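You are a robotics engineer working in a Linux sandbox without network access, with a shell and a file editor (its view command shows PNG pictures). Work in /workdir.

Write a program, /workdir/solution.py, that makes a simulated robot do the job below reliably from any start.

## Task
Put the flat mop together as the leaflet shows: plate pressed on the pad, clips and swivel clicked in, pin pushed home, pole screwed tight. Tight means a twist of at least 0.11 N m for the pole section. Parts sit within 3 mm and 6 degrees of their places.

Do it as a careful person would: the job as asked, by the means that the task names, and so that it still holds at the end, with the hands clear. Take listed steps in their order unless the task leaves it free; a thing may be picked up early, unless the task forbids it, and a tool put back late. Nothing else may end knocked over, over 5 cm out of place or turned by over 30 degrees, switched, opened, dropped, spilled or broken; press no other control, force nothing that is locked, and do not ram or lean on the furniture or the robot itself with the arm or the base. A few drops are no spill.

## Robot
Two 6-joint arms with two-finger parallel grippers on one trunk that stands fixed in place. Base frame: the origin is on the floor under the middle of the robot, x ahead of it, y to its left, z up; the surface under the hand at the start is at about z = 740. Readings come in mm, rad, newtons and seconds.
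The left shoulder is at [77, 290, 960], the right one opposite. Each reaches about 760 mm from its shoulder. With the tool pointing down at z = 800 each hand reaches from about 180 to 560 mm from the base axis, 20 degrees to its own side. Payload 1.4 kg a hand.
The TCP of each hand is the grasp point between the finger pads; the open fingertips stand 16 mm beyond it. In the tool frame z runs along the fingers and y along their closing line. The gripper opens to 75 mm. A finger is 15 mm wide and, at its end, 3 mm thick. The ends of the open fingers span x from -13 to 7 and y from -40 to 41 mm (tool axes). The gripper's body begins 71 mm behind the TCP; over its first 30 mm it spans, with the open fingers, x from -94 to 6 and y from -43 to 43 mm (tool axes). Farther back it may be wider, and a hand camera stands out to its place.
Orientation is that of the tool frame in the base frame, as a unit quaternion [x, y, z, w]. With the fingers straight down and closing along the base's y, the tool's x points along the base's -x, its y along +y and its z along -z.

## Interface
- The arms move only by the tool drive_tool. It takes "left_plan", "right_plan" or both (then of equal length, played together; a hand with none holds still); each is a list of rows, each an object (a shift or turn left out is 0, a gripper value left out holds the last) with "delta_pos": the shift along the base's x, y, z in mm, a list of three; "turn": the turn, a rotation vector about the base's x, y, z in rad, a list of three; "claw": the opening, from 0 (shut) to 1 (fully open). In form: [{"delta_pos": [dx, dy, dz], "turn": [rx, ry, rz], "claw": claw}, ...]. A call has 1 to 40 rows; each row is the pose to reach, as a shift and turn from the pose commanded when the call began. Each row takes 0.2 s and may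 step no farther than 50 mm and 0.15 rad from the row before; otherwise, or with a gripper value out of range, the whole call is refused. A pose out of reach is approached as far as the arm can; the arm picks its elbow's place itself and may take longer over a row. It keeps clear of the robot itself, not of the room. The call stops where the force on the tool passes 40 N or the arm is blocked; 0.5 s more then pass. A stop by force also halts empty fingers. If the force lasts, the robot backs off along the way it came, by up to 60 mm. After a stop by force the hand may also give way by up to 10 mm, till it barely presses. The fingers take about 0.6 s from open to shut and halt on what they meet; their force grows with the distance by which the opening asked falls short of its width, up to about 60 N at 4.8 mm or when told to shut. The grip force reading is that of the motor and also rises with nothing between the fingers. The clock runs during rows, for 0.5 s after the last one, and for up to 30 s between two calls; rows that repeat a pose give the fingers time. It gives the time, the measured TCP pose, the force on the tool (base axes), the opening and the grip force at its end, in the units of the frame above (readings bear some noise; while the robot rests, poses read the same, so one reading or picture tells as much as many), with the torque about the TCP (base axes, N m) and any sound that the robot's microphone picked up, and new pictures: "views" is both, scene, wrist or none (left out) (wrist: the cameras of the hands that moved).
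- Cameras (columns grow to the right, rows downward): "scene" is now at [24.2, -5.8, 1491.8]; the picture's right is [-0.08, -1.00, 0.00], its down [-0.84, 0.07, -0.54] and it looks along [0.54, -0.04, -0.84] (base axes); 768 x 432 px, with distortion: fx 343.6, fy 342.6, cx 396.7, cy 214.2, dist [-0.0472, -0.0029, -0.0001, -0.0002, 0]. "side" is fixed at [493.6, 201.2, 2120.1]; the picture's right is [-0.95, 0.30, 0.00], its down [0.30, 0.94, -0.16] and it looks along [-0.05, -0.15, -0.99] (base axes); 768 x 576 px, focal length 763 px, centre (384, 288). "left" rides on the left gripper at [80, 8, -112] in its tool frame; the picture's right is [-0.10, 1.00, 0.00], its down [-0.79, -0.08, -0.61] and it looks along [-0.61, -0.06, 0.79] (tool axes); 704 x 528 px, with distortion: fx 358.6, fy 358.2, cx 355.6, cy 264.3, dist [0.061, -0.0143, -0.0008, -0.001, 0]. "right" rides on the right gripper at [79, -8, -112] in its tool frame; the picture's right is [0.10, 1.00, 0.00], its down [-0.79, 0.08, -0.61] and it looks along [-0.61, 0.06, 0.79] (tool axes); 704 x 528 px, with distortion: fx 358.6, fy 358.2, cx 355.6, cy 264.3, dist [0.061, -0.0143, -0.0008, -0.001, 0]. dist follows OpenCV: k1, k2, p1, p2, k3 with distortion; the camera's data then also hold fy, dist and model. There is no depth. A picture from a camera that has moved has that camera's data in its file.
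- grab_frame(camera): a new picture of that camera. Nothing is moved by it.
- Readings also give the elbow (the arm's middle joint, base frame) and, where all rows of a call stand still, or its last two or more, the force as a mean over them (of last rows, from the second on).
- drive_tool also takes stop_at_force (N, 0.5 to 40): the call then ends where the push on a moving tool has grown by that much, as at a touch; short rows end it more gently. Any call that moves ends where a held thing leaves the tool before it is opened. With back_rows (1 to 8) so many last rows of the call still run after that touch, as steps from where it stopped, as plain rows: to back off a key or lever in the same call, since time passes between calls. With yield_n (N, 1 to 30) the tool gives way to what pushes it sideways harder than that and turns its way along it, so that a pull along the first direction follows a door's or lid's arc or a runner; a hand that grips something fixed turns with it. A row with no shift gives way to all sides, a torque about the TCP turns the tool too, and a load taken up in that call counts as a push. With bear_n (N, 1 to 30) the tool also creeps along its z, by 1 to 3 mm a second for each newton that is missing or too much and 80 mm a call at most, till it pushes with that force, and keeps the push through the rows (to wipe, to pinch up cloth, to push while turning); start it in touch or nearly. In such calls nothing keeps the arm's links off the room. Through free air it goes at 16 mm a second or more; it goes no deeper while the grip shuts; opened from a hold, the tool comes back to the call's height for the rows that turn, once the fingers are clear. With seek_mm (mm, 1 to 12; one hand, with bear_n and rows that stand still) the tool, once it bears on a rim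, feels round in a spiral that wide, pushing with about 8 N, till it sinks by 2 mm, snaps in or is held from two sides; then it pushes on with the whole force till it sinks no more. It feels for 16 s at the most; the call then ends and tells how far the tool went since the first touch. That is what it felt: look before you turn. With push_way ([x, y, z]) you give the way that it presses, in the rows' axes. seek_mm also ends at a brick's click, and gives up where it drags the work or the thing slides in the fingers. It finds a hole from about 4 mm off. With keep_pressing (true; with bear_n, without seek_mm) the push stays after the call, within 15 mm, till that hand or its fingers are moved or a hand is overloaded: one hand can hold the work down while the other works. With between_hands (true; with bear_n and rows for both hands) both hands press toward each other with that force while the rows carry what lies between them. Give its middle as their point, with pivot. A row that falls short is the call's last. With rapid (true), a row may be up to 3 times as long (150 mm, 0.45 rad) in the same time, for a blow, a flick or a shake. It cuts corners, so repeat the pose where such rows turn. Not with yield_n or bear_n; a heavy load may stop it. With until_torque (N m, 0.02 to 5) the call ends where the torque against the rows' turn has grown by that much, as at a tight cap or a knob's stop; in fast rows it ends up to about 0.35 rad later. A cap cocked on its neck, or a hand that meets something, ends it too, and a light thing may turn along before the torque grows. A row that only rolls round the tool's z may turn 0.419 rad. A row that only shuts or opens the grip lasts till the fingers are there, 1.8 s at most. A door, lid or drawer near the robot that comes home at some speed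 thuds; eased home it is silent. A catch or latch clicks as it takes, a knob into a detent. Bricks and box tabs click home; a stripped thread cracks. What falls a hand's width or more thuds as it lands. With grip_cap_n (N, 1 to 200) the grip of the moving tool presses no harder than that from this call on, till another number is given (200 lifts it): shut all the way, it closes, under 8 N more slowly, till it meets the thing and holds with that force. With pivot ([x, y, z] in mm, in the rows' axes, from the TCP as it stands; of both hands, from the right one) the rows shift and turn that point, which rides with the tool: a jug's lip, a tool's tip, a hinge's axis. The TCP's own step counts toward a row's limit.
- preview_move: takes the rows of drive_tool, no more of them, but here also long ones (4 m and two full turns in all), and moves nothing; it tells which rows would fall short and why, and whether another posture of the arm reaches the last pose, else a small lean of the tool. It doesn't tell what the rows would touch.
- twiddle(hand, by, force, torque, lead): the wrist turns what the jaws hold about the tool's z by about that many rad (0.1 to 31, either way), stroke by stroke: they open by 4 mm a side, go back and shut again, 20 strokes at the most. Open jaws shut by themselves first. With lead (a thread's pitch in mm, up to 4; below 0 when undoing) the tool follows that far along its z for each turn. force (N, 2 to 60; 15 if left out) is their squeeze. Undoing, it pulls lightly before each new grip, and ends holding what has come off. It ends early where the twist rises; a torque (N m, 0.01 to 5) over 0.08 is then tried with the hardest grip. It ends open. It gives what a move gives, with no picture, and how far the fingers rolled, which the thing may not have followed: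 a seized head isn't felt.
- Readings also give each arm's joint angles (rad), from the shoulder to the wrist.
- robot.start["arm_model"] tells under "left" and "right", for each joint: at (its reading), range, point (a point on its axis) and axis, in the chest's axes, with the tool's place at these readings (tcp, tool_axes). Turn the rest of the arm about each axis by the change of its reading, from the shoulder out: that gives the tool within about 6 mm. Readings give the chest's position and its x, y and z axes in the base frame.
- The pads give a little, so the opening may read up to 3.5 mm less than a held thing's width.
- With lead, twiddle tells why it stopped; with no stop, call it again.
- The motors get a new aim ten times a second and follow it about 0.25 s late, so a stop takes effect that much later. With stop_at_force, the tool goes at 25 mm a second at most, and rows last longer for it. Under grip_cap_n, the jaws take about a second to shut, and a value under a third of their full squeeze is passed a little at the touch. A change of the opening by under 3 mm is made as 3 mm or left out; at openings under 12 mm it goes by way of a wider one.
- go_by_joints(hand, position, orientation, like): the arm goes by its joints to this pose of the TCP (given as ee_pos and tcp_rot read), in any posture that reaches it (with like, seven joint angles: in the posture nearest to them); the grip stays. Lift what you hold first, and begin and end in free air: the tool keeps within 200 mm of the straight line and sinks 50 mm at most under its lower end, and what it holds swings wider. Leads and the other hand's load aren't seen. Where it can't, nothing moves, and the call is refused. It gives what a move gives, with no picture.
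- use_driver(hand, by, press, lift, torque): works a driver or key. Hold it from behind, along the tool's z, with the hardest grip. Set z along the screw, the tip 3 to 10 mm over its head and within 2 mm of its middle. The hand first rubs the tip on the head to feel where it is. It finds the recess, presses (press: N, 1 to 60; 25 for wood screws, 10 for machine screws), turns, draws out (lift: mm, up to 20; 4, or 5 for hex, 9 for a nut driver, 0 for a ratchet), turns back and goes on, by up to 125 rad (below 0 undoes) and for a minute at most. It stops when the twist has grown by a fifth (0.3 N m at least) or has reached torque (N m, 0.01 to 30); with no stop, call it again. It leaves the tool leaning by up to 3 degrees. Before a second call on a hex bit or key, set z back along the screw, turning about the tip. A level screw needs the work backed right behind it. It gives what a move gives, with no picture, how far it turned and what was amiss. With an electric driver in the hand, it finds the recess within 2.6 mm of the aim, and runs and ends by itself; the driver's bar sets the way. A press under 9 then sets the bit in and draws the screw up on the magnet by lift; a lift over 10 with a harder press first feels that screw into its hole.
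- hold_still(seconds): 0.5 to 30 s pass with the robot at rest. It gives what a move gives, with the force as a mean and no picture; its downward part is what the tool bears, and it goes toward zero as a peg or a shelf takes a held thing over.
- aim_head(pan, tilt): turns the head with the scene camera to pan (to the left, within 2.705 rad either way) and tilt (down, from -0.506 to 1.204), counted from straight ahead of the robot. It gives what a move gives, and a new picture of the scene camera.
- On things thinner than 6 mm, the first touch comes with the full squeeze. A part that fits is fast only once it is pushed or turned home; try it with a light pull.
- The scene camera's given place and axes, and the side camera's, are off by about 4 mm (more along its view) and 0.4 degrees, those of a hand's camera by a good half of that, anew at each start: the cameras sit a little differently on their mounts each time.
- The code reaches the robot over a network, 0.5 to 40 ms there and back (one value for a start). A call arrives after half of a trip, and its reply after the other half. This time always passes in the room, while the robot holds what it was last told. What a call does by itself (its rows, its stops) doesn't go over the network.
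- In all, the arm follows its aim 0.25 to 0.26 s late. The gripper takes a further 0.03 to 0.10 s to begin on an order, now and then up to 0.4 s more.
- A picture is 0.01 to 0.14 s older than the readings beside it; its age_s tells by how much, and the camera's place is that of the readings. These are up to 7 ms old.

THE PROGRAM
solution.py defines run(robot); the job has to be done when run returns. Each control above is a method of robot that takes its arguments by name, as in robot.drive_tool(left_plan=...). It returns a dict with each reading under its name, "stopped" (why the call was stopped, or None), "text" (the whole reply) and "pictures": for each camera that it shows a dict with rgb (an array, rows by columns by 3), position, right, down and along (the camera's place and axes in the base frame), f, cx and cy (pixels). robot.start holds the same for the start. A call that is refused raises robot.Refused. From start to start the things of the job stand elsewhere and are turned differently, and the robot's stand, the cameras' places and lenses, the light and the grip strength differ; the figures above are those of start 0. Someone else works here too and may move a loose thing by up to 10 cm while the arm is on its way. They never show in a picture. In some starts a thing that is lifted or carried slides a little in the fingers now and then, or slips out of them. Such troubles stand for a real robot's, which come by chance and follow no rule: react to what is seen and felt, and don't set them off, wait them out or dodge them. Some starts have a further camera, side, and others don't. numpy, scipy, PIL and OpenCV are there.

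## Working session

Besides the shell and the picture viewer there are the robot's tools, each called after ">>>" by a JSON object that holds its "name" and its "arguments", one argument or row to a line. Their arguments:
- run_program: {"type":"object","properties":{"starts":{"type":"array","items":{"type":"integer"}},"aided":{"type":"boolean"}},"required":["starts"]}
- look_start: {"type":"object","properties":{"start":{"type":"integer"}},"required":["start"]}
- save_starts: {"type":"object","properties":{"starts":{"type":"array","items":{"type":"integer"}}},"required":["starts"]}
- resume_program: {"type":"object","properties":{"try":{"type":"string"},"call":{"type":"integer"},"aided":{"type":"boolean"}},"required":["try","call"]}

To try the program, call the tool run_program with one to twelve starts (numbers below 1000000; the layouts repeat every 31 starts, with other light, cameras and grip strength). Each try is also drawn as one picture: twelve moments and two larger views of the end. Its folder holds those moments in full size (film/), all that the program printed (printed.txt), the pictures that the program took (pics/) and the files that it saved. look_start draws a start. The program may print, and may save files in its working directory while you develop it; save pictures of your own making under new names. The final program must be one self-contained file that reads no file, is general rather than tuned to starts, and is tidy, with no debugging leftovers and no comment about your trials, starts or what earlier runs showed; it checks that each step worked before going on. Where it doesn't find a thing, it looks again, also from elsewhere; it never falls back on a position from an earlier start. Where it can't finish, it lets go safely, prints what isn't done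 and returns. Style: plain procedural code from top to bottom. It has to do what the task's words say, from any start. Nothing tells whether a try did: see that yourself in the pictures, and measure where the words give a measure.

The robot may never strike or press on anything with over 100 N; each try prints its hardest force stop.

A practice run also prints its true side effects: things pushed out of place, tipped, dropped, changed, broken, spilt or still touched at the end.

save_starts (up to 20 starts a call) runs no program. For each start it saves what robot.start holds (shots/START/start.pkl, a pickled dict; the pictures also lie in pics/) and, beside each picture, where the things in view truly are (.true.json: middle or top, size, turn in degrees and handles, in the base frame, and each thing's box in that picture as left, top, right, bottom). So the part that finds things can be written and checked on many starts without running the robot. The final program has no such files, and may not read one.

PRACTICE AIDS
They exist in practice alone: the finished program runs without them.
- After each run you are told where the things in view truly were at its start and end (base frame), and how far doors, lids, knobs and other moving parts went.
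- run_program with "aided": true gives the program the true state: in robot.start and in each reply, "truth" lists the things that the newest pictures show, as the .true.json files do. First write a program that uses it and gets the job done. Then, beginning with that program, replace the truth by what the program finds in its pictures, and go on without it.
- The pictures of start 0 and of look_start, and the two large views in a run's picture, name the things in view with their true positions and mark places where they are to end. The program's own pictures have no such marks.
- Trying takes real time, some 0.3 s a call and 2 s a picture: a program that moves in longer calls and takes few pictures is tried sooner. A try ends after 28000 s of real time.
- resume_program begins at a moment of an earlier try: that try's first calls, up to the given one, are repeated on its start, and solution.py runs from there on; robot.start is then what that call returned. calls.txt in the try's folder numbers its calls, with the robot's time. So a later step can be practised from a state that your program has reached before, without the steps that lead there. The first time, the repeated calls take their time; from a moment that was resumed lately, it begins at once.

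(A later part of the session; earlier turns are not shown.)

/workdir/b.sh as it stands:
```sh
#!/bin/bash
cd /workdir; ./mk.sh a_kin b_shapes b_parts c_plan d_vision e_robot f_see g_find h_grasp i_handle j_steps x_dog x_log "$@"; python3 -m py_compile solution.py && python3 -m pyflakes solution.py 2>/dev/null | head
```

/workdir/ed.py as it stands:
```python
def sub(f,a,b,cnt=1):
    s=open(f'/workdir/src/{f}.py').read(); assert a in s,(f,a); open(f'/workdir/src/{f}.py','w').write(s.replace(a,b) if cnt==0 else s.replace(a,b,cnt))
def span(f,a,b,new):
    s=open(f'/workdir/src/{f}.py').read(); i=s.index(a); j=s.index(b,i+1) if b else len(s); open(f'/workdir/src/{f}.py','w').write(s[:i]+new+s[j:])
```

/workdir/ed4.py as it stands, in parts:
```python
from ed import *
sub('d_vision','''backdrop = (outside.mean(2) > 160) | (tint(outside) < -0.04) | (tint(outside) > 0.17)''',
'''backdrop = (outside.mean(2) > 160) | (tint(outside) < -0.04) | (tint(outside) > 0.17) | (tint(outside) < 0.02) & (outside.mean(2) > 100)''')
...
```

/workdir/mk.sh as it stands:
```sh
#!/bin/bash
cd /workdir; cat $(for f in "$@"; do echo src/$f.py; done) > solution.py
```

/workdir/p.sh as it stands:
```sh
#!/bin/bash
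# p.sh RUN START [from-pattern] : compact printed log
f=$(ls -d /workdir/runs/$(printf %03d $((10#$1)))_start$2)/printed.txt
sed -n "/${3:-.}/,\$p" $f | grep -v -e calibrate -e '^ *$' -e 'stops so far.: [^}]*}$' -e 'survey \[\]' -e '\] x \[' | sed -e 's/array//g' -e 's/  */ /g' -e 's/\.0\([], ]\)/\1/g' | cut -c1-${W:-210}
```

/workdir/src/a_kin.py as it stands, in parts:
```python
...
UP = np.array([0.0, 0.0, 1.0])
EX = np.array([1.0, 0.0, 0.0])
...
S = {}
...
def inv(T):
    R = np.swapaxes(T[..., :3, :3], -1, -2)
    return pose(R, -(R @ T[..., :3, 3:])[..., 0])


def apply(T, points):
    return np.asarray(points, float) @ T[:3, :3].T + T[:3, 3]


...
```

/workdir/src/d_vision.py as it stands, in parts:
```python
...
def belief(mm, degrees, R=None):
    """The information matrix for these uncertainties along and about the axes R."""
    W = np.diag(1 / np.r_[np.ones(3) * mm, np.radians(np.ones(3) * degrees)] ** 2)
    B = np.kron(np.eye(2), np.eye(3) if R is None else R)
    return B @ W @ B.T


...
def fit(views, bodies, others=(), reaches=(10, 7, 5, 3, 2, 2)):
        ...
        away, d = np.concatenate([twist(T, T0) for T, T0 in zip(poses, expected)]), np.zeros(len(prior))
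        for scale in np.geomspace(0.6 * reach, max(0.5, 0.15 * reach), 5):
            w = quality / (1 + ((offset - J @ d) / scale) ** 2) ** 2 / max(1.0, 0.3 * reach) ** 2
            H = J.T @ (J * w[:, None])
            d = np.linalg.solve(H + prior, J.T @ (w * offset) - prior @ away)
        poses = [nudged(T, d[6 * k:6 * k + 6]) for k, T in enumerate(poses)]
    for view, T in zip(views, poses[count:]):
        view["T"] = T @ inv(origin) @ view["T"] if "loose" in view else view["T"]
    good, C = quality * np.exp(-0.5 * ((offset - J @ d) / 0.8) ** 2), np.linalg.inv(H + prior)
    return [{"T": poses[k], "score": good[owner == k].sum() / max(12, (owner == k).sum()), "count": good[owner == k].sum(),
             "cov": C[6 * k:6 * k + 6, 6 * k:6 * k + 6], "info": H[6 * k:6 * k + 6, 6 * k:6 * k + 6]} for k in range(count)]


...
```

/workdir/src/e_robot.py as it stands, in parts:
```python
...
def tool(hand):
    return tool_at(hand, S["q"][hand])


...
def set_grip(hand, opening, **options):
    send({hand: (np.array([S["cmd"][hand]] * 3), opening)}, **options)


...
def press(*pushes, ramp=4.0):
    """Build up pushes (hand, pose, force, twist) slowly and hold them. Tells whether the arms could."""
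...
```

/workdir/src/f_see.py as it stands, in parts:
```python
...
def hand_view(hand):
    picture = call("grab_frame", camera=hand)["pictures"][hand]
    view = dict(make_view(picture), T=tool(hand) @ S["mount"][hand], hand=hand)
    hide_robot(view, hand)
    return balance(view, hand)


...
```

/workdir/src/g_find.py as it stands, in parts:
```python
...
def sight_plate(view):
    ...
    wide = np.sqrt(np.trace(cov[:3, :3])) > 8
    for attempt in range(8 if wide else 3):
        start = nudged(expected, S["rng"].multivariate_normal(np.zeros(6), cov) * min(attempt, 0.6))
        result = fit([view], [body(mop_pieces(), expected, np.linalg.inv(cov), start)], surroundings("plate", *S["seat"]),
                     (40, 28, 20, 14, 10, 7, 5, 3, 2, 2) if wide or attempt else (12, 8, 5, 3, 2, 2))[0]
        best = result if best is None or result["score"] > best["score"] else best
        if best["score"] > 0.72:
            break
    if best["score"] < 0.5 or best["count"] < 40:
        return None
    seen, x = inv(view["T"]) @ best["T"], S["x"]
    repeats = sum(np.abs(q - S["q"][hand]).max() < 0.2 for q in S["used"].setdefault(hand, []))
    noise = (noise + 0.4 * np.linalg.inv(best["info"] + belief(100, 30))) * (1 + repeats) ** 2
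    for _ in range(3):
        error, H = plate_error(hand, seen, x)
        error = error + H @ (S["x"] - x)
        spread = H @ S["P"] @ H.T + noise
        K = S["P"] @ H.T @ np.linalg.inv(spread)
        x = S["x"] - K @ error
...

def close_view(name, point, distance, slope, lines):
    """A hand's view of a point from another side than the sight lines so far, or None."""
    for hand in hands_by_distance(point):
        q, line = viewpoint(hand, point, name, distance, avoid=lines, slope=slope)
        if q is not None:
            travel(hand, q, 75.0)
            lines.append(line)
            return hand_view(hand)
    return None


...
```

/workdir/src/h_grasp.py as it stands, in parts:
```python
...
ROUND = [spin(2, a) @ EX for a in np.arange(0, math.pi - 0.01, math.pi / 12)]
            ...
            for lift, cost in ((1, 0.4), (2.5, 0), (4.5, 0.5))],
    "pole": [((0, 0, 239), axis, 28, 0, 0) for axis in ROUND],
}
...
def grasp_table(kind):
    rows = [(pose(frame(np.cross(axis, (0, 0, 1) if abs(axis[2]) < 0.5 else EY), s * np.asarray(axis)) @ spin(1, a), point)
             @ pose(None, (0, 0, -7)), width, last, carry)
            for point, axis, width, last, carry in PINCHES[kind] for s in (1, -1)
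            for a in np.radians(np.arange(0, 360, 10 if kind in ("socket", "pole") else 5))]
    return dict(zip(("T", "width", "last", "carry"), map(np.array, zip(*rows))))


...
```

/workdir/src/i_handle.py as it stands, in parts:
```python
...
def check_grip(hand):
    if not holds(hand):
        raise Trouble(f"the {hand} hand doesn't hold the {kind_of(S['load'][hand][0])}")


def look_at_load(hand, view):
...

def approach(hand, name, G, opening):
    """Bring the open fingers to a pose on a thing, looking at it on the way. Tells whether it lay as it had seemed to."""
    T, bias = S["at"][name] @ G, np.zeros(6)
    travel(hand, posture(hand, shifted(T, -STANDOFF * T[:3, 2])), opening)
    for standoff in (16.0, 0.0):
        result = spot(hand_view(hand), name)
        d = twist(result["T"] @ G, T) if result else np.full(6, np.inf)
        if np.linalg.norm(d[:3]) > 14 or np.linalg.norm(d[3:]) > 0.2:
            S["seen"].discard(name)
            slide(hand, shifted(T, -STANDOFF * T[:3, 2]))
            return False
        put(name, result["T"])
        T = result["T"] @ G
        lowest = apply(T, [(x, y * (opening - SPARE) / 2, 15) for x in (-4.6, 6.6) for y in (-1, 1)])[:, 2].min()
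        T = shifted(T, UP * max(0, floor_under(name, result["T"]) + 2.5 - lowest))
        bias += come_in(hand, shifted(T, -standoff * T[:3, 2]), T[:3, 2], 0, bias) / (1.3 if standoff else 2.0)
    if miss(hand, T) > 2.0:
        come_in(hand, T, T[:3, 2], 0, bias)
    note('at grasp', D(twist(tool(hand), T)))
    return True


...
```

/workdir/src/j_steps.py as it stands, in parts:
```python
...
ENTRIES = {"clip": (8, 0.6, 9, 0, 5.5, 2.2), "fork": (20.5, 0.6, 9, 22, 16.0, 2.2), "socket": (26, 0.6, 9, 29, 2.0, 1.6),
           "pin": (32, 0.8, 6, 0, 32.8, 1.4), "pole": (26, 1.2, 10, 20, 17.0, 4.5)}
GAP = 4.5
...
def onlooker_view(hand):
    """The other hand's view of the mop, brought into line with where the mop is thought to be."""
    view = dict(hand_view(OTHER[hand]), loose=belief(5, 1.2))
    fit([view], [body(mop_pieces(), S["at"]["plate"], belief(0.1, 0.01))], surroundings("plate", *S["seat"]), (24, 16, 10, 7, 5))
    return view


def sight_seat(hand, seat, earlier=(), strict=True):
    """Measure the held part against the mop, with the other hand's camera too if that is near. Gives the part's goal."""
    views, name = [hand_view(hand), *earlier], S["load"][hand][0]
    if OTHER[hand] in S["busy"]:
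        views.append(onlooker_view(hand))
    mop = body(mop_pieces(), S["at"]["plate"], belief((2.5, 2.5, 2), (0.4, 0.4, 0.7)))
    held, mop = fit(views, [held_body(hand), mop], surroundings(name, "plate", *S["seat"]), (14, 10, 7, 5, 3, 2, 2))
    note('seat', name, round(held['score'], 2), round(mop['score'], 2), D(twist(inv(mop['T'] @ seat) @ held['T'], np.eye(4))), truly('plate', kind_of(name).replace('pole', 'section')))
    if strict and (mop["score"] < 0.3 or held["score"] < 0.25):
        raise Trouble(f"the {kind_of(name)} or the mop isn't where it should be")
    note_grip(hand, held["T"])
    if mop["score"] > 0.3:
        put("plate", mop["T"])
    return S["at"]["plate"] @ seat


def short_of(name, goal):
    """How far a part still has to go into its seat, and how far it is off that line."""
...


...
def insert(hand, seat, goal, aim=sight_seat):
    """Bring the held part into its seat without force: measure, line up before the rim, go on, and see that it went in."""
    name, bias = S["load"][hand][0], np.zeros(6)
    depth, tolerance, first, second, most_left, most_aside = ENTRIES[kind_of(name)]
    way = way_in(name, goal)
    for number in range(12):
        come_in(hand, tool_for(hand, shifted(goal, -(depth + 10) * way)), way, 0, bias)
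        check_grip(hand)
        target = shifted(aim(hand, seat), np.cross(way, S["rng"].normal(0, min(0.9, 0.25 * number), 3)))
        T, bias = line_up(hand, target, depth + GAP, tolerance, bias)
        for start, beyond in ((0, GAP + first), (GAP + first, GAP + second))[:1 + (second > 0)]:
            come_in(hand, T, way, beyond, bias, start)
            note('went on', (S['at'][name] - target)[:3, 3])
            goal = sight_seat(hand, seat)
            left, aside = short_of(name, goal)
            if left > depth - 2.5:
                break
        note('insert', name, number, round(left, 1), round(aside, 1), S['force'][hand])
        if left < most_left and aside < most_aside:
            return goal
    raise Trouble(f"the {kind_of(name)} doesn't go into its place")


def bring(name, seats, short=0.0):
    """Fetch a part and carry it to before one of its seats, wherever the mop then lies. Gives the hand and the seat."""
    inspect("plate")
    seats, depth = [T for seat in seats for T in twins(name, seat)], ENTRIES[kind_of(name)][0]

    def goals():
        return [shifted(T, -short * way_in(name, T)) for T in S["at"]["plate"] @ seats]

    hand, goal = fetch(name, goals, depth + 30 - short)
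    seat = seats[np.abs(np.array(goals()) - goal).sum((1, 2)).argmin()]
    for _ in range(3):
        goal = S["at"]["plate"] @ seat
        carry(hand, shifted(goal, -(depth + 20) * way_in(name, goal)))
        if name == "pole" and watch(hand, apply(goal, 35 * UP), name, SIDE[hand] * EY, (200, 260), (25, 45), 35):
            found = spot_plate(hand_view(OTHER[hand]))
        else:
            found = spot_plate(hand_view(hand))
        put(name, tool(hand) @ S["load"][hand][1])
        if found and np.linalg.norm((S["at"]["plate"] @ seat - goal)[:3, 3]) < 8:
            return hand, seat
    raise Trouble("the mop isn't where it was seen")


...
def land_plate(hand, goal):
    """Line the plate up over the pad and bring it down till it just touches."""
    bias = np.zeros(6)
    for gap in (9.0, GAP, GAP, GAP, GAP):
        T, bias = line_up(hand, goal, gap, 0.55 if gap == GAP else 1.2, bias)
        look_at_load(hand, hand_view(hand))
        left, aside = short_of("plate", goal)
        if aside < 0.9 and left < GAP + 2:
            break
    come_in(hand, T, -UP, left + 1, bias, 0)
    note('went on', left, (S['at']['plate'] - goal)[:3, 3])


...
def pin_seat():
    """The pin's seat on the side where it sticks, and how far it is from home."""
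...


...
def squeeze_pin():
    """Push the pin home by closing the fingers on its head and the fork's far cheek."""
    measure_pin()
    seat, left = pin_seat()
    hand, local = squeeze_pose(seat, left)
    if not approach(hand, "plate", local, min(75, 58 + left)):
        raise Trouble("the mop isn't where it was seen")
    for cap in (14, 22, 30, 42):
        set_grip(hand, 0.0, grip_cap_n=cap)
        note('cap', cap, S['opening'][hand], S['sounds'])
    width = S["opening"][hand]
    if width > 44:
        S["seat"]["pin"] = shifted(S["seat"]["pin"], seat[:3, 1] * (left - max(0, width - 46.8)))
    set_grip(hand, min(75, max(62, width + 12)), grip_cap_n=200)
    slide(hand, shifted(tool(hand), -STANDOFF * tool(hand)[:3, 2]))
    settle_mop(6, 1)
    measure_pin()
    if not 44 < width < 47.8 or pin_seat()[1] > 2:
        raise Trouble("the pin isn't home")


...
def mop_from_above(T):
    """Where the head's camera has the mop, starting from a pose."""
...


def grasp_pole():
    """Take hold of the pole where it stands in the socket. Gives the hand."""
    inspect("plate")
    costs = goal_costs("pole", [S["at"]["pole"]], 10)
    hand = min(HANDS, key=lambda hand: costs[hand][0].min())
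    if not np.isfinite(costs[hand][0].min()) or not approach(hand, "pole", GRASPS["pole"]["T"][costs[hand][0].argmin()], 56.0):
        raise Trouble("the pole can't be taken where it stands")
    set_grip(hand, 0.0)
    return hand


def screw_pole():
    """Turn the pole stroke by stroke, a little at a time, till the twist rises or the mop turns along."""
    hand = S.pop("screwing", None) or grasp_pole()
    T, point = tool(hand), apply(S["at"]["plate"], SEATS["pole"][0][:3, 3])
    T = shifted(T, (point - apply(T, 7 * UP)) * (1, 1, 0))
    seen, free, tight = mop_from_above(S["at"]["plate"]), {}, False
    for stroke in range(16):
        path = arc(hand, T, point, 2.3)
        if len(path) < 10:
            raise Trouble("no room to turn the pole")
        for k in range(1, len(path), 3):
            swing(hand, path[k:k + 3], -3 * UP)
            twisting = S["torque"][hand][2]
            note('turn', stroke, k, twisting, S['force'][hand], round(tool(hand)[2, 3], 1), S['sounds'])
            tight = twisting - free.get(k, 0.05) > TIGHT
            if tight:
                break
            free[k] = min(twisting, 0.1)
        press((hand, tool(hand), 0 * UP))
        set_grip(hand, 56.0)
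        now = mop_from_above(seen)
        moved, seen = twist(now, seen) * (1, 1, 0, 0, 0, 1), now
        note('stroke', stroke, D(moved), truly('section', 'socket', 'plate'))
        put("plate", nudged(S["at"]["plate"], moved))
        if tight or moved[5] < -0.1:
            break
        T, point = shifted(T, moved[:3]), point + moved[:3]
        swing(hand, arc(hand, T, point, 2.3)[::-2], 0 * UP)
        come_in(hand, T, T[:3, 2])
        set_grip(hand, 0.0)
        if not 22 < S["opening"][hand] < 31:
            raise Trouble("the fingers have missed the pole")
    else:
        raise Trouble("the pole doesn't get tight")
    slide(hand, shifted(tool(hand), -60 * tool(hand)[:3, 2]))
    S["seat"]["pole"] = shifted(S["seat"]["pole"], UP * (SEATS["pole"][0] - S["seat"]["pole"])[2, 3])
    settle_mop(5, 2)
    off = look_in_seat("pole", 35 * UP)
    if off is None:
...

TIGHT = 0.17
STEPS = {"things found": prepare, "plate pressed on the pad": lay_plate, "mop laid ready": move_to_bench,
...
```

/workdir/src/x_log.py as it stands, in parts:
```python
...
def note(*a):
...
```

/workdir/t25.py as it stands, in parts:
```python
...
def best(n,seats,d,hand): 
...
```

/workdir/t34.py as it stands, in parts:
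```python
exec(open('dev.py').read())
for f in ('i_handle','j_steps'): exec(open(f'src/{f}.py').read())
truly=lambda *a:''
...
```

```bash
cd /workdir; cat > ed12.py <<'E'
from ed import *
sub('d_vision','''    good, C = quality * np.exp(-0.5 * ((offset - J @ d) / 0.8) ** 2), np.linalg.inv(H + prior)''',
'''    pixels_per_mm = np.linalg.norm(J.reshape(len(J), len(poses), 6)[:, :count, :3], axis=(1, 2))
    good, C = quality * np.exp(-0.5 * ((offset - J @ d) / np.maximum(0.8, 0.35 * pixels_per_mm)) ** 2), np.linalg.inv(H + prior)''')
sub('g_find','if best["score"] < 0.5 or best["count"] < 40:\n        return None\n    seen','if best["score"] < 0.45 or best["count"] < 40:\n        return None\n    seen')
sub('g_find','def close_view(name, point, distance, slope, lines):','def close_view(name, point, distance, slope, lines, toward=None):')
sub('g_find','avoid=lines, slope=slope)','avoid=lines, slope=slope, toward=toward)')
sub('j_steps','''    for _ in range(3):
        view = len(views) < 2 and close_view(name, apply(S["at"]["plate"] @ seat, point), (170, 230), (22, 45), lines)
''','''    for side in (1, -1, 0):
        toward = side * S["at"]["plate"][:3, 0] + 0.4 * EX
        view = len(views) < 2 and close_view(name, apply(S["at"]["plate"] @ seat, point), (170, 230), (22, 45), lines, toward)
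''')
sub('j_steps','pin_seat()[1] > 2:','pin_seat()[1] > 3:')
sub('h_grasp','"pole": [((0, 0, 239), axis, 28, 0, 0) for axis in ROUND],','"pole": [((0, 0, 170), axis, 21.6, 0, 0) for axis in ROUND],')
sub('h_grasp','''            for a in np.radians(np.arange(0, 360, 10 if kind in ("socket", "pole") else 5))]
''','''            for a in np.radians(np.arange(0, 360, 10 if kind in ("socket", "pole") else 5))]
    rows = [row for row in rows if kind != "pole" or abs(row[0][2, 2]) < 0.55]
''')
sub('i_handle','for standoff in (16.0, 0.0):','for standoff in (0.0,) if name == "pole" else (16.0, 0.0):')
sub('i_handle','''    check_grip(hand)
    look_at_load(hand, hand_view(hand))
    return True''','''    check_load(hand)
    return True''')
sub('i_handle','''        check_grip(hand)
        look_at_load(hand, hand_view(hand))
        if miss''','''        check_load(hand)
        if miss''')
sub('i_handle','''def approach(hand''','''def check_load(hand):
    """See how a part sits in the fingers. Of the pole, the hand's own camera sees only the bare tube."""
    check_grip(hand)
    if S["load"][hand][0] != "pole":
        look_at_load(hand, hand_view(hand))


def approach(hand''')
sub('j_steps','''        look_at_load(hand, hand_view(hand))
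        left, aside = short_of("plate", goal)''','''        check_load(hand)
        left, aside = short_of("plate", goal)''')
sub('j_steps','''            views.append(onlooker_view(hand))
    return sight_seat(hand, seat, views[:1])''','''            views.append(onlooker_view(hand))
    if views:
        look_at_load(hand, dict(views[0], loose=belief(0.1, 0.01)))
    return sight_seat(hand, seat, views[:1])''')
sub('j_steps','"pole": (26, 1.2, 10, 20, 17.0, 4.5)','"pole": (26, 1.2, 10, 20, 17.0, 9.0)')
sub('j_steps','seen, free, tight = mop_from_above(S["at"]["plate"]), {}, False','seen, twists = mop_from_above(S["at"]["plate"]), [0.0, 0.0]')
span('j_steps','            twisting = S["torque"]','        press((hand, tool(hand), 0 * UP))','''            twists.append(S["torque"][hand][2])
            note('turn', stroke, k, twists[-1], S['force'][hand], round(tool(hand)[2, 3], 1), S['sounds'][-1:])
            tight = np.mean(twists[-3:]) > TIGHT
            if tight:
                break
''')
sub('j_steps','TIGHT = 0.17','TIGHT = 0.16')
sub('j_steps','if not 22 < S["opening"][hand] < 31:','if not 16 < S["opening"][hand] < 31:')
sub('j_steps','set_grip(hand, 56.0)','set_grip(hand, 52.0)')
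sub('j_steps','argmin()], 56.0)','argmin()], 52.0)')
E
python3 ed12.py; sed -n 1,100p src/c_plan.py; sed -n 173,222p src/c_plan.py
```

```text
# ---------------------------------------------------------------- clearance and routes

SHELF = block((-90, -430, 795), (160, 430, 862))
FIXTURES = [SHELF, block((-40, -40, 860), (40, 40, 1500)), block((900, -900, 0), (1100, 900, 2000))]
CRUISE = 812.0


def hand_balls(hand, opening):
    """Balls (x, y, z, radius) that cover a gripper, in the tool frame. The first 40 are its fingers."""
    rows = ((13.7, 1.6, (-3, 1, 5)), (6, 2.2, (-10, -3, 4.4)), (-4, 3.2, (-17, -10, -3, 3.4)), (-17, 5.5, (-23, -15, -7, 1)),
            (-35, 9, (-31, -17, -2.5)), (-54, 12.5, (-41, -23, -6)))
    balls = [(x, s * (opening / 2 + r), z, r) for s in (-1, 1) for z, r, xs in rows for x in xs]
    wide = max(47, opening / 2 + 25)
    balls += [(x, y * (wide - 14), z, 19) for x in (-80, -56, -32, -8) for y in (-1, -0.33, 0.33, 1) for z in (-78, -90)]
    balls += [(x, s * (wide - 4), -68, 7) for x in (-90, 2) for s in (-1, 1)]
    balls += [(-44, 0, z, 38) for z in (-115, -140, -166)]
    balls += [(87, 8 * SIDE[hand], -120, 28)] + [(x, 6 * SIDE[hand], -128, 14) for x in (58, 34, 10)]
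    return np.array(balls, float)


def load_balls(name, grip):
    """Balls that cover a held part, in the tool frame."""
    points = form_of(name)["core"]
    points = points[np.unique(np.round(points / 10), axis=0, return_index=True)[1]]
    radius = {"pole": 14, "socket": 9}.get(name, 2)
    if name == "pole":
        points = samples((0, 0, 6), (0, 0, 260), 12)
    elif name == "plate":
        drop = PAD_TOP if "pad" in S["seat"] else 0
        points = np.array([(x, y, 2 - drop) for x in np.linspace(-173, 173, 15) for y in np.linspace(-56, 56, 5)])
    return np.column_stack([apply(grip, points), np.full(len(points), radius)])


def arm_balls(hand, q, local):
    """The balls of a gripper and of its arm's links for an array of joint readings."""
    c = calibration(hand)
    shoulder, elbow, pitch, wrist, T, root, motor = chain(hand, q + joint_error(q, c))
    links = [motor, (motor + pitch) / 2, (pitch + wrist) / 2] + [pitch + (root - pitch) * k for k in np.linspace(0, 1, 7)]
    links += [elbow + (shoulder - elbow) * k for k in np.linspace(0, 1, 7)]
    centres = np.concatenate([local[:, :3] @ T[:, :3, :3].transpose(0, 2, 1) + T[:, None, :3, 3], np.stack(links, 1)], 1)
    return apply(base_error(hand, c), centres), np.r_[local[:, 3], 42, 42, 44, 50, [36] * 5, 42, 52, [36] * 5, 45]


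def obstacles(skip=()):
    found = [(s["planes"], s["points"]) for s in FIXTURES]
    for name, T in S["at"].items():
        if name not in skip and not ("plate" in skip and name in S["seat"]):
            for s in form_of(name)["solids"]:
                N = s["planes"][:, :3] @ T[:3, :3].T
                found.append((np.column_stack([N, s["planes"][:, 3] - N @ T[:3, 3]]), apply(T, s["points"])))
    return found


def gaps(centres, radii, things, near=45.0):
    """The least distance between each set of balls and some convex things, up to `near`."""
    least = np.full(len(centres), near)
    low, high = (centres - radii[:, None]).min(1) - near, (centres + radii[:, None]).max(1) + near
    for planes, points in things:
        close = np.flatnonzero((low < points.max(0)).all(1) & (high > points.min(0)).all(1))
        if len(close):
            d = (centres[close].astype(np.float32) @ planes[:, :3].T.astype(np.float32) + planes[:, 3].astype(np.float32)).max(2)
            least[close] = np.minimum(least[close], (d - radii).min(1))
    return least


def ball_gaps(a, radii_a, b, radii_b):
    d2 = (a * a).sum(-1)[..., None] + (b * b).sum(-1)[..., None, :] - 2 * a @ np.swapaxes(b, -1, -2)
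    return (np.sqrt(np.maximum(d2, 0)) - radii_a[:, None] - radii_b).min((-1, -2))


def arm_gaps(hand, centres, radii, theirs):
    """How much room to spare an arm's balls have to the other arm in one posture."""
    other, least = OTHER[hand], np.full(len(centres), 200.0)
    balls, their_radii = arm_balls(other, theirs[None], hand_balls(other, S["opening"][other])[np.r_[0:40:3, 40:83]])
    close = np.flatnonzero(ball_gaps(centres[:, 76:83], radii[76:83], balls[0], their_radii) < 330)
    least[close] = ball_gaps(centres[close], radii, balls[0], their_radii) - 34
    return least


def clearance(hand, q, opening, load=None, skip=(), floor=TABLE, alone=False):
    """How far an arm and its load stay from everything else, for an array of joint readings."""
    q = np.atleast_2d(q)
    local = hand_balls(hand, opening)
    count = len(local)
    if load is not None:
        local, skip = np.vstack([local, load_balls(*load)]), (*skip, load[0])
    centres, radii = arm_balls(hand, q, local)
    least = np.minimum(gaps(centres[:, :-5], radii[:-5], obstacles(skip)), (centres[..., 2] - radii).min(1) - floor)
    T = chain(hand, q)[4]
    unbent = local[:count, :3] @ T[:, :3, :3].transpose(0, 2, 1) + T[:, None, :3, 3]
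    least = np.minimum(least, gaps(unbent, radii[:count] + 10, [(SHELF["planes"], SHELF["points"])]))
    column = arm_base(hand) + calibration(hand)[:3] - np.outer((0, 40, 80), UP)
    own = np.concatenate([centres[:, -5:], np.broadcast_to(column, (len(q), 3, 3))], 1)
    least = np.minimum(least, ball_gaps(centres[:, :len(local)], radii[:len(local)], own, np.r_[radii[-5:], 45, 45, 45]))
    return least if alone else np.minimum(least, arm_gaps(hand, centres, radii, S["q"][OTHER[hand]]))


def between(a, b, step=0.03):
def table_margin(points):
    """How far inside the table's outline these points lie."""
    T, half = S["table"]
    return (half - np.abs(apply(inv(T), points)[..., :2])).min(-1)


def route(hand, goal, opening):
    """Joint readings along a clear way to a posture: up, across and down again. A load stays low and over the table."""
    start, load = S["q"][hand], S["load"][hand]

    def room(q, floor=TABLE):
        return clearance(hand, q, opening, load, floor=floor)

    def rise(q, height):
        T, least = tool_at(hand, q), min(6.0, room(q)[0]) - 1.5
        local = np.vstack([hand_balls(hand, opening)] + ([load_balls(*load)] if load else []))
        missing = height - (apply(T, local[:, :3])[:, 2] - local[:, 3]).min()
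        for way in (UP, -T[:3, 2], unit(UP + 0.5 * EX), unit(UP - 0.5 * T[:3, 2] * (1, 1, 0))):
            up = straight(hand, T, shifted(T, way * max(missing, 0) / max(way[2], 0.5)))
            if up is not None and room(up).min() > least:
                return up
        return q[None]

    direct = link(hand, start, goal)
    if np.linalg.norm(tool_at(hand, direct)[:, :3, 3] - tool_at(hand, goal)[:3, 3], axis=1).max() < 90:
        gap = room(direct)
        if gap.min() > min(10.0, gap[0] - 1, gap[-1] - 1):
            return direct
    ways = [(CRUISE + 14, 22, 100, 40), (CRUISE + 14, 10, 60, 120), (CRUISE + 70, 10, 40, 120), (TABLE, 10, 0, 150), (TABLE, 6, -500, 250)]
    if load:
        ways = [(height, 15, 100, tries) for tries in (0, 40) for height in (TABLE + 45, CRUISE + 5, CRUISE + 40)] + ways[1:]
    for height, margin, inside, tries in ways:
        up, down, floor = rise(start, height), rise(goal, height)[::-1], max(TABLE, min(height, CRUISE + 14) - 26)
        ends = np.array([up[-1], down[0]])
        spare, tips = room(ends, floor), tool_at(hand, ends)[:, :3, 3]

        def free(q):
            from_ends = np.linalg.norm(q[:, None] - ends, axis=2)
            wrist, T = chain(hand, q)[3] - arm_base(hand), tool_at(hand, q)
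            ahead = wrist[:, 0] * np.cos(q[:, 0]) - SIDE[hand] * wrist[:, 1] * np.sin(q[:, 0])
            ok = (room(q, floor) > np.minimum(margin, (np.minimum(spare, margin) - 1 + 25 * from_ends).min(1))) & (ahead > 70) & (wrist[:, 2] < 420)
            if load and inside > -500:
                ok &= (table_margin(T[:, :3, 3]) > min(inside, table_margin(tips).min() - 10)) & (T[:, 2, 3] < tips[:, 2].max() + 170 - inside)
            return ok

        corners = connect(hand, ends[0], ends[1], free, tries) if spare.min() > -3 or floor == TABLE else None
        if corners:
            note('route', height, margin, inside, len(corners)) if load else None
            return np.vstack([up] + [link(hand, p, r) for p, r in zip(corners, corners[1:])] + [down])
    raise Trouble(f"no clear way for the {hand} arm")
```

```bash
cd /workdir; ./b.sh m1; grep -n "DEV" solution.py; ls -la runs/035_start12/log.pkl; df -h /workdir | tail -1; free -m | head -2
```

```text
-rw-r--r-- 1 agent agent 32684993 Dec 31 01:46 runs/035_start12/log.pkl
/dev/vda        252G  3.8G   78G   5% /
               total        used        free      shared  buff/cache   available
Mem:            3984         363        3369          13         479        3620
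```

>>> {"name": "run_program", "arguments": {
  "starts": [7,1,0,3,8,11],
  "aided": true
}}

```text
start 7: the program ran to its end; ended at 1263 s after 508 calls; force stops 0; side effects: none; picture: runs/036_start7/film.png
truly, at the start (base frame, mm): mop pad middle [523.0, 58.0, 744.0], turned -83.0 degrees; mop plate middle [334.0, 76.0, 752.0], turned -90.0 degrees; pole socket middle [617.0, -258.0, 782.0], turned 143.0 degrees; hinge pin middle [350.0, -240.0, 748.0], turned 124.0 degrees; end clip middle [348.0, 302.0, 751.0], turned -155.0 degrees; end clip middle [484.0, 413.0, 751.0], turned 116.0 degrees; swivel fork middle [462.0, 308.0, 753.0], turned -179.0 degrees; pole section middle [499.0, -265.0, 885.0], turned -68.0 degrees; mop parts holder middle [484.0, -228.0, 758.0], turned -68.0 degrees
truly, at the end (base frame, mm): mop pad middle [406.0, 56.0, 744.0], turned -82.0 degrees; mop plate middle [361.0, 55.0, 761.0], turned -84.0 degrees; pole socket middle [617.0, -258.0, 782.0], turned 143.0 degrees; hinge pin middle [350.0, -240.0, 748.0], turned 124.0 degrees; end clip middle [348.0, 302.0, 751.0], turned -155.0 degrees; end clip middle [484.0, 413.0, 751.0], turned 116.0 degrees; swivel fork middle [462.0, 308.0, 753.0], turned -179.0 degrees; pole section middle [499.0, -265.0, 885.0], turned -68.0 degrees
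                                                                                                                                                                                                                                                                                                                                                                                                                                                                                                                                                                                                                                                                                                                                                                                                                                                                                                                                                                                                                                                                                                                                                                                                                                                                                                                                                                                                                                                                                                                                                                                                                                                                                                                                                                                                                                                                                                                                                                                                                                                                                                                                                                                                                                                                                                                                                                                                                                                                                                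                                                       
real time 724 cpu 41 calls 509 pictures 195

start 1: the program ran to its end; ended at 1426 s after 764 calls; force stops 0; side effects: none; picture: runs/036_start1/film.png
truly, at the start (base frame, mm): mop pad middle [452.0, -125.0, 744.0], turned -95.0 degrees; mop plate middle [252.0, -83.0, 752.0], turned -85.0 degrees; pole socket middle [311.0, -317.0, 782.0], turned 49.0 degrees; hinge pin middle [233.0, -350.0, 748.0], turned -29.0 degrees; end clip middle [269.0, 143.0, 751.0], turned 91.0 degrees; end clip middle [501.0, 179.0, 751.0], turned -94.0 degrees; swivel fork middle [353.0, 156.0, 753.0], turned -121.0 degrees; pole section middle [325.0, -470.0, 885.0], turned -87.0 degrees; mop parts holder middle [323.0, -430.0, 758.0], turned -87.0 degrees; mop leaflet middle [674.0, -219.0, 873.0], turned -87.0 degrees
truly, at the end (base frame, mm): mop pad middle [413.0, -38.0, 744.0], turned -103.0 degrees; mop plate middle [413.0, -40.0, 761.0], turned -104.0 degrees; pole socket middle [413.0, -40.0, 819.0], turned 75.0 degrees; hinge pin middle [404.0, -38.0, 791.0], turned -104.0 degrees; end clip middle [380.0, -171.0, 764.0], turned -104.0 degrees; end clip middle [446.0, 91.0, 764.0], turned -104.0 degrees; swivel fork middle [413.0, -40.0, 778.0], turned 76.0 degrees; pole section middle [568.0, -79.0, 834.0], turned -162.0 degrees
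                                                                                                                                                                                                                                                                                                                                                                                                                                                                                                                                                                                                                                                                                                                                                                                                                                                                                                                                                                                                                                                                                                                                                                                                                                                                                                                                                                                                                                                                                                                                                                                                                                                                                                                                                                                                                                                                                                                                                                                                                                                                                                                                                                                                                                                                                                                                                                                                                                                                                                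                                                      
real time 1386 cpu 48 calls 765 pictures 208

start 0: the program ran to its end; ended at 2428 s after 1074 calls; force stops 0; side effects: none; picture: runs/036_start0/film.png
truly, at the start (base frame, mm): mop pad middle [515.0, -30.0, 744.0], turned -90.0 degrees; mop plate middle [352.0, -10.0, 752.0], turned -82.0 degrees; pole socket middle [485.0, -92.0, 791.0], turned -106.0 degrees; hinge pin middle [327.0, -330.0, 748.0], turned 114.0 degrees; end clip middle [396.0, 226.0, 751.0], turned 52.0 degrees; end clip middle [539.0, 362.0, 751.0], turned 51.0 degrees; swivel fork middle [476.0, 206.0, 753.0], turned 11.0 degrees; pole section middle [508.0, -353.0, 885.0], turned -101.0 degrees; mop parts holder middle [516.0, -313.0, 758.0], turned -101.0 degrees
truly, at the end (base frame, mm): mop pad middle [396.0, -20.0, 744.0], turned -115.0 degrees; mop plate middle [396.0, -23.0, 761.0], turned -115.0 degrees; pole socket middle [398.0, -488.0, 782.0], turned -104.0 degrees; hinge pin middle [327.0, -330.0, 748.0], turned 114.0 degrees; end clip middle [339.0, -145.0, 764.0], turned 65.0 degrees; end clip middle [453.0, 100.0, 764.0], turned 65.0 degrees; swivel fork middle [396.0, -23.0, 778.0], turned 65.0 degrees; pole section middle [508.0, -353.0, 885.0], turned -101.0 degrees
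                                                                                                                                                                                                                                                                                                                                                                                                                                                                                                                                                                                                                                                                                                                                                                                                                                                                                                                                                                                                                                                                                                                                                                                                                                                                                                                                                                                                                                                                                                                                                                                                                                                                                                                                                                                                                                                                                                                                                                                                                                                                                                                                                                                                                                                                                                                                                                                                                                                                                                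                                                     
real time 2265 cpu 78 calls 1075 pictures 369

start 3: the program ran to its end; ended at 1251 s after 603 calls; force stops 0; side effects: none; picture: runs/036_start3/film.png
truly, at the start (base frame, mm): mop pad middle [422.0, -52.0, 744.0], turned -99.0 degrees; mop plate middle [242.0, -43.0, 752.0], turned -97.0 degrees; pole socket middle [438.0, -520.0, 782.0], turned -65.0 degrees; hinge pin middle [524.0, -323.0, 748.0], turned -38.0 degrees; end clip middle [265.0, 194.0, 751.0], turned 87.0 degrees; end clip middle [335.0, 376.0, 751.0], turned -89.0 degrees; swivel fork middle [455.0, 202.0, 753.0], turned 126.0 degrees; pole section middle [341.0, -396.0, 885.0], turned -124.0 degrees; mop parts holder middle [363.0, -363.0, 758.0], turned -124.0 degrees; mop leaflet middle [656.0, -17.0, 873.0], turned -89.0 degrees
truly, at the end (base frame, mm): mop pad middle [274.0, -59.0, 744.0], turned -99.0 degrees; mop plate middle [276.0, -62.0, 761.0], turned -99.0 degrees; pole socket middle [438.0, -520.0, 782.0], turned -65.0 degrees; hinge pin middle [524.0, -323.0, 748.0], turned -38.0 degrees; end clip middle [265.0, 194.0, 751.0], turned 87.0 degrees; end clip middle [335.0, 376.0, 751.0], turned -89.0 degrees; swivel fork middle [455.0, 202.0, 753.0], turned 126.0 degrees; pole section middle [341.0, -396.0, 885.0], turned -124.0 degrees
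                                                                                                                                                                                                                                                                                                                                                                                                                                                                                                                                                                                                                                                                                                                                                                                                                                                                                                                                                                                                                                                                                                                                                                                                                                                                                                                                                                                                                                                                                                                                                                                                                                                                                                                                                                                                                                                                                                                                                                                                                                                                                                                                                                                                                                                                                                                                                                                                                                                                                                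                                                       
real time 796 cpu 41 calls 604 pictures 239

start 8: the program ran to its end; ended at 1594 s after 766 calls; force stops 0; side effects: none; picture: runs/036_start8/film.png
truly, at the start (base frame, mm): mop pad middle [646.0, -30.0, 744.0], turned 104.0 degrees; mop plate middle [443.0, -7.0, 752.0], turned -77.0 degrees; pole socket middle [393.0, -232.0, 782.0], turned 35.0 degrees; hinge pin middle [484.0, -367.0, 748.0], turned -114.0 degrees; end clip middle [444.0, 261.0, 751.0], turned -10.0 degrees; end clip middle [408.0, 342.0, 751.0], turned 11.0 degrees; swivel fork middle [594.0, 200.0, 753.0], turned 61.0 degrees; pole section middle [609.0, -401.0, 885.0], turned -94.0 degrees; mop parts holder middle [612.0, -361.0, 758.0], turned -94.0 degrees
truly, at the end (base frame, mm): mop pad middle [465.0, -30.0, 744.0], turned 110.0 degrees; mop plate middle [466.0, -34.0, 761.0], turned -70.0 degrees; pole socket middle [393.0, -232.0, 782.0], turned 35.0 degrees; hinge pin middle [484.0, -367.0, 748.0], turned -114.0 degrees; end clip middle [444.0, 261.0, 751.0], turned -10.0 degrees; end clip middle [408.0, 342.0, 751.0], turned 11.0 degrees; swivel fork middle [594.0, 200.0, 753.0], turned 61.0 degrees; pole section middle [609.0, -401.0, 885.0], turned -94.0 degrees
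                                                                                                                                                                                                                                                                                                                                                                                                                                                                                                                                                                                                                                                                                                                                                                                                                                                                                                                                                                                                                                                                                                                                                                                                                                                                                                                                                                                                                                                                                                                                                                                                                                                                                                                                                                                                                                                                                                                                                                                                                                                                                                                                                                                                                                                                                                                                                                                                                                                                                                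                                                       
real time 960 cpu 35 calls 767 pictures 237

start 11: the program ran to its end; ended at 1086 s after 582 calls; force stops 0; side effects: none; picture: runs/036_start11/film.png
truly, at the start (base frame, mm): mop pad middle [394.0, -91.0, 744.0], turned -90.0 degrees; mop plate middle [243.0, -152.0, 752.0], turned -92.0 degrees; pole socket middle [352.0, -86.0, 791.0], turned 51.0 degrees; hinge pin middle [398.0, -549.0, 748.0], turned -13.0 degrees; end clip middle [271.0, 63.0, 751.0], turned -108.0 degrees; end clip middle [528.0, 52.0, 751.0], turned 128.0 degrees; swivel fork middle [397.0, 213.0, 753.0], turned 89.0 degrees; pole section middle [429.0, -450.0, 885.0], turned -80.0 degrees; mop parts holder middle [422.0, -411.0, 758.0], turned -80.0 degrees; mop leaflet middle [647.0, -229.0, 873.0], turned -89.0 degrees
truly, at the end (base frame, mm): mop pad middle [359.0, -15.0, 744.0], turned -112.0 degrees; mop plate middle [359.0, -17.0, 761.0], turned -113.0 degrees; pole socket middle [359.0, -17.0, 819.0], turned 66.0 degrees; hinge pin middle [350.0, -14.0, 791.0], turned -113.0 degrees; end clip middle [411.0, 107.0, 764.0], turned -113.0 degrees; end clip middle [307.0, -142.0, 764.0], turned 68.0 degrees; swivel fork middle [359.0, -17.0, 778.0], turned 67.0 degrees; pole section middle [359.0, -17.0, 968.0], turned 10.0 degrees
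                                                                                                                                                                                                                                                                                                                                                                                                                                                                                                                                                                                                                                                                                                                                                                                                                                                                                                                                                                                                                                                                                                                                                                                                                                                                                                                                                                                                                                                                                                                                                                                                                                                                                                                                                                                                                                                                                                                                                                                                                                                                                                                                                                                                                                                                                                                                                                                                                                                                                                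                                                      
real time 1024 cpu 40 calls 583 pictures 158
```

```bash
cd /workdir; for s in 7 1 0 3 8 11; do echo "== $s"; W=200 ./p.sh 36 $s | sed -n '/STEP plate/,/STEP mop laid/p' | grep -E '\] pad |lifted|TROUBLE|went on|REPLY|failed' | head -9; done
```

```text
== 7
[32 t=74] REPLY drive_tool stopped in row 9 (left hand): the held thing left the tool; the commanded pose is now the measured one {}
[32 t=74] TROUBLE stopped in row 9 (left hand): the held thing left the tool; the commanded pose is now the measured one
[57 t=115] pad 2 0.89 0.04 7 [ 0.99 -10.37 30.69 -0.57 1.62 -1.26] <pad [569, 55, 780] -82 2> <plate [524, 55, 798] -84 2>
[57 t=115] lifted 103 [-0.08 -0.07 0.13]
[57 t=115] TROUBLE the pad isn't where it was seen
[139 t=317] TROUBLE the pad can't be found
[211 t=509] TROUBLE the pad can't be found
[284 t=695] TROUBLE the pad can't be found
[357 t=881] TROUBLE the pad can't be found
== 1
[36 t=73] pad 2 0.84 0.75 126 [-0.54 -0.09 33.47 0.5 -0.75 0.34] <pad [452, -125, 744] -95 0> <plate [451, -125, 795] -95 0>
[46 t=86] went on 5.2505632715286765 [-0.07 -0.32 0.14]
[57 t=102] pad 2 0.62 0.17 32 [-1.27 18.31 28.42 0.13 0.14 0.1 ] <pad [451, -125, 774] -95 1> <plate [451, -127, 791] -96 1>
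[57 t=102] lifted 147 [0.14 0.15 0.17]
== 0
[52 t=98] pad 2 0.85 0.98 271 [-3.83 2.75 31.93 -0.07 -0.22 0.64] <pad [515, -30, 744] -90 0> <plate [511, -27, 793] -89 0>
[66 t=119] went on 5.865954592536696 [0.49 0.58 0.19]
[77 t=134] pad 2 0.81 0.17 52 [-4.08 -2.29 27.12 -0.48 0.56 0.01] <pad [512, -32, 771] -90 1> <plate [514, -34, 787] -90 1>
[77 t=134] lifted 149 [0.13 0.15 0.16]
== 3
[40 t=83] pad 2 0.86 0.92 237 [-0.79 4.27 34.46 0.49 -0.51 0.47] <pad [422, -52, 744] -99 0> <plate [421, -49, 794] -99 1>
[52 t=100] went on 4.919641692379969 [0.79 0.63 1.76]
[63 t=110] pad 2 0.8 0.68 117 [-3.6 14.52 29.12 -0.77 0.01 -0.13] <pad [420, -54, 773] -99 1> <plate [422, -56, 789] -99 1>
[73 t=124] went on 4.654585058506086 [-0.03 -0.58 0.42]
[84 t=137] pad 2 0.75 0.33 78 [-5.93 11.31 28.56 -0.76 0.26 -0.26] <pad [422, -70, 774] -99 1> <plate [424, -72, 790] -99 1>
[96 t=154] went on 4.384287341868003 [0.1 0.11 0.26]
[107 t=166] pad 2 0.84 0.39 80 [ 2.29 11.69 28.61 -0.46 0.35 0.01] <pad [427, -82, 775] -99 1> <plate [429, -85, 791] -99 1>
[115 t=176] went on 4.889305168704709 [-0.11 -0.18 0.05]
[126 t=190] pad 2 0.75 0.52 134 [ 1.26 13.34 28.75 -0.3 0.14 0.07] <pad [422, -95, 777] -99 1> <plate [424, -97, 793] -99 1>
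== 8
[36 t=76] pad 2 0.89 0.83 272 [ 3.16 2.69 38.74 0.58 -1.14 0.58] <pad [646, -30, 744] 104 0> <plate [648, -27, 800] -75 1>
[46 t=90] went on 6.027549343486953 [ 0.12 -0.13 0.07]
[48 t=93] REPLY drive_tool stopped in row 13 (right hand): the arm was blocked; the commanded pose is now the measured one {}
[48 t=93] press failed stopped in row 13 (right hand): the arm was blocked; the commanded pose is now the measured one
[57 t=100] pad 2 0.79 0.39 63 [-11.25 5.73 17.11 -1.32 2.54 -2.99] <pad [637, -33, 762] 104 3> <plate [638, -37, 778] -76 3>
[77 t=134] went on 3.6703538750209646 [-0.38 0.08 -0.43]
[79 t=138] REPLY drive_tool stopped in row 14 (right hand): the arm was blocked; the commanded pose is now the measured one {}
[79 t=138] press failed stopped in row 14 (right hand): the arm was blocked; the commanded pose is now the measured one
[88 t=145] pad 2 0.79 0.27 62 [-11.58 7.7 17.81 -1.01 2.02 -2.35] <pad [639, -42, 764] 107 3> <plate [641, -46, 780] -73 3>
== 11
[54 t=115] pad 2 0.84 0.95 234 [ 1.58 1.51 36.24 0.55 -0.45 0.25] <pad [394, -91, 744] -90 0> <plate [395, -90, 796] -90 1>
[65 t=129] went on 6.268218606817868 [-0.59 -0.3 0.33]
[76 t=138] pad 2 0.85 0.04 12 [-4.04 -0.66 30.46 -0.35 0.16 0.7 ] <pad [393, -91, 774] -90 1> <plate [394, -93, 790] -90 1>
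[76 t=138] lifted 190 [0.14 0.15 0.17]
```

```bash
cd /workdir; for s in 7 1 0 3 8 11; do echo "== $s"; W=130 ./p.sh 36 $s | grep -E 'TROUBLE|REPLY.*(thud|left the|pop)|Not done' | head -14; done
```

```text
== 7
[32 t=74] REPLY drive_tool stopped in row 9 (left hand): the held thing left the tool; the commanded pose is now the measured one 
[32 t=74] TROUBLE stopped in row 9 (left hand): the held thing left the tool; the commanded pose is now the measured one
[57 t=115] TROUBLE the pad isn't where it was seen
[139 t=317] TROUBLE the pad can't be found
[211 t=509] TROUBLE the pad can't be found
[284 t=695] TROUBLE the pad can't be found
[357 t=881] TROUBLE the pad can't be found
[431 t=1068] TROUBLE the pad can't be found
[504 t=1256] TROUBLE the pad can't be found
Not done: plate pressed on the pad, mop laid ready, first clip clicked in, second clip clicked in, fork clicked in, socket set in 
== 1
[225 t=459] REPLY drive_tool stopped in row 30 (right hand): the held thing left the tool; the commanded pose is now the measured 
[225 t=459] TROUBLE stopped in row 30 (right hand): the held thing left the tool; the commanded pose is now the measured one
[363 t=661] TROUBLE the pole or the mop isn't where it should be
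[399 t=740] REPLY drive_tool stopped in row 5 (right hand): the held thing left the tool; the commanded pose is now the measured o
[399 t=740] TROUBLE stopped in row 5 (right hand): the held thing left the tool; the commanded pose is now the measured one
[686 t=1263] REPLY drive_tool None {'heard': 'thud'}
[690 t=1274] TROUBLE the fingers have missed the pole
[700 t=1293] TROUBLE the pole can't be taken where it stands
[710 t=1312] TROUBLE the pole can't be taken where it stands
[720 t=1331] TROUBLE the pole can't be taken where it stands
[730 t=1351] TROUBLE the pole can't be taken where it stands
[740 t=1374] TROUBLE the pole can't be taken where it stands
[750 t=1398] TROUBLE the pole can't be taken where it stands
[760 t=1417] TROUBLE the pole can't be taken where it stands
== 0
[291 t=600] TROUBLE the socket doesn't go into its place
[392 t=837] TROUBLE the socket doesn't go into its place
[503 t=1096] TROUBLE the socket doesn't go into its place
[617 t=1369] TROUBLE the socket doesn't go into its place
[732 t=1641] TROUBLE the socket doesn't go into its place
[843 t=1906] TROUBLE the socket doesn't go into its place
[962 t=2183] TROUBLE the socket doesn't go into its place
[1065 t=2409] TROUBLE the socket doesn't go into its place
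Not done: socket set in the fork, pin started, pin pushed home, pole stood in the socket, pole screwed tight
== 3
[126 t=190] TROUBLE the pad doesn't stick to the plate
[201 t=361] TROUBLE the pad can't be found
[267 t=511] TROUBLE the pad can't be found
[333 t=654] TROUBLE the pad can't be found
[399 t=800] TROUBLE the pad can't be found
[465 t=946] TROUBLE the pad can't be found
[531 t=1085] TROUBLE the pad can't be found
[599 t=1244] TROUBLE the pad can't be found
Not done: plate pressed on the pad, mop laid ready, first clip clicked in, second clip clicked in, fork clicked in, socket set in 
== 8
[150 t=240] TROUBLE the pad doesn't stick to the plate
[242 t=439] TROUBLE the pad can't be found
[329 t=633] TROUBLE the pad can't be found
[416 t=826] TROUBLE the pad can't be found
[502 t=1019] TROUBLE the pad can't be found
[587 t=1209] TROUBLE the pad can't be found
[672 t=1394] TROUBLE the pad can't be found
[758 t=1581] TROUBLE the pad can't be found
Not done: plate pressed on the pad, mop laid ready, first clip clicked in, second clip clicked in, fork clicked in, socket set in 
== 11
```

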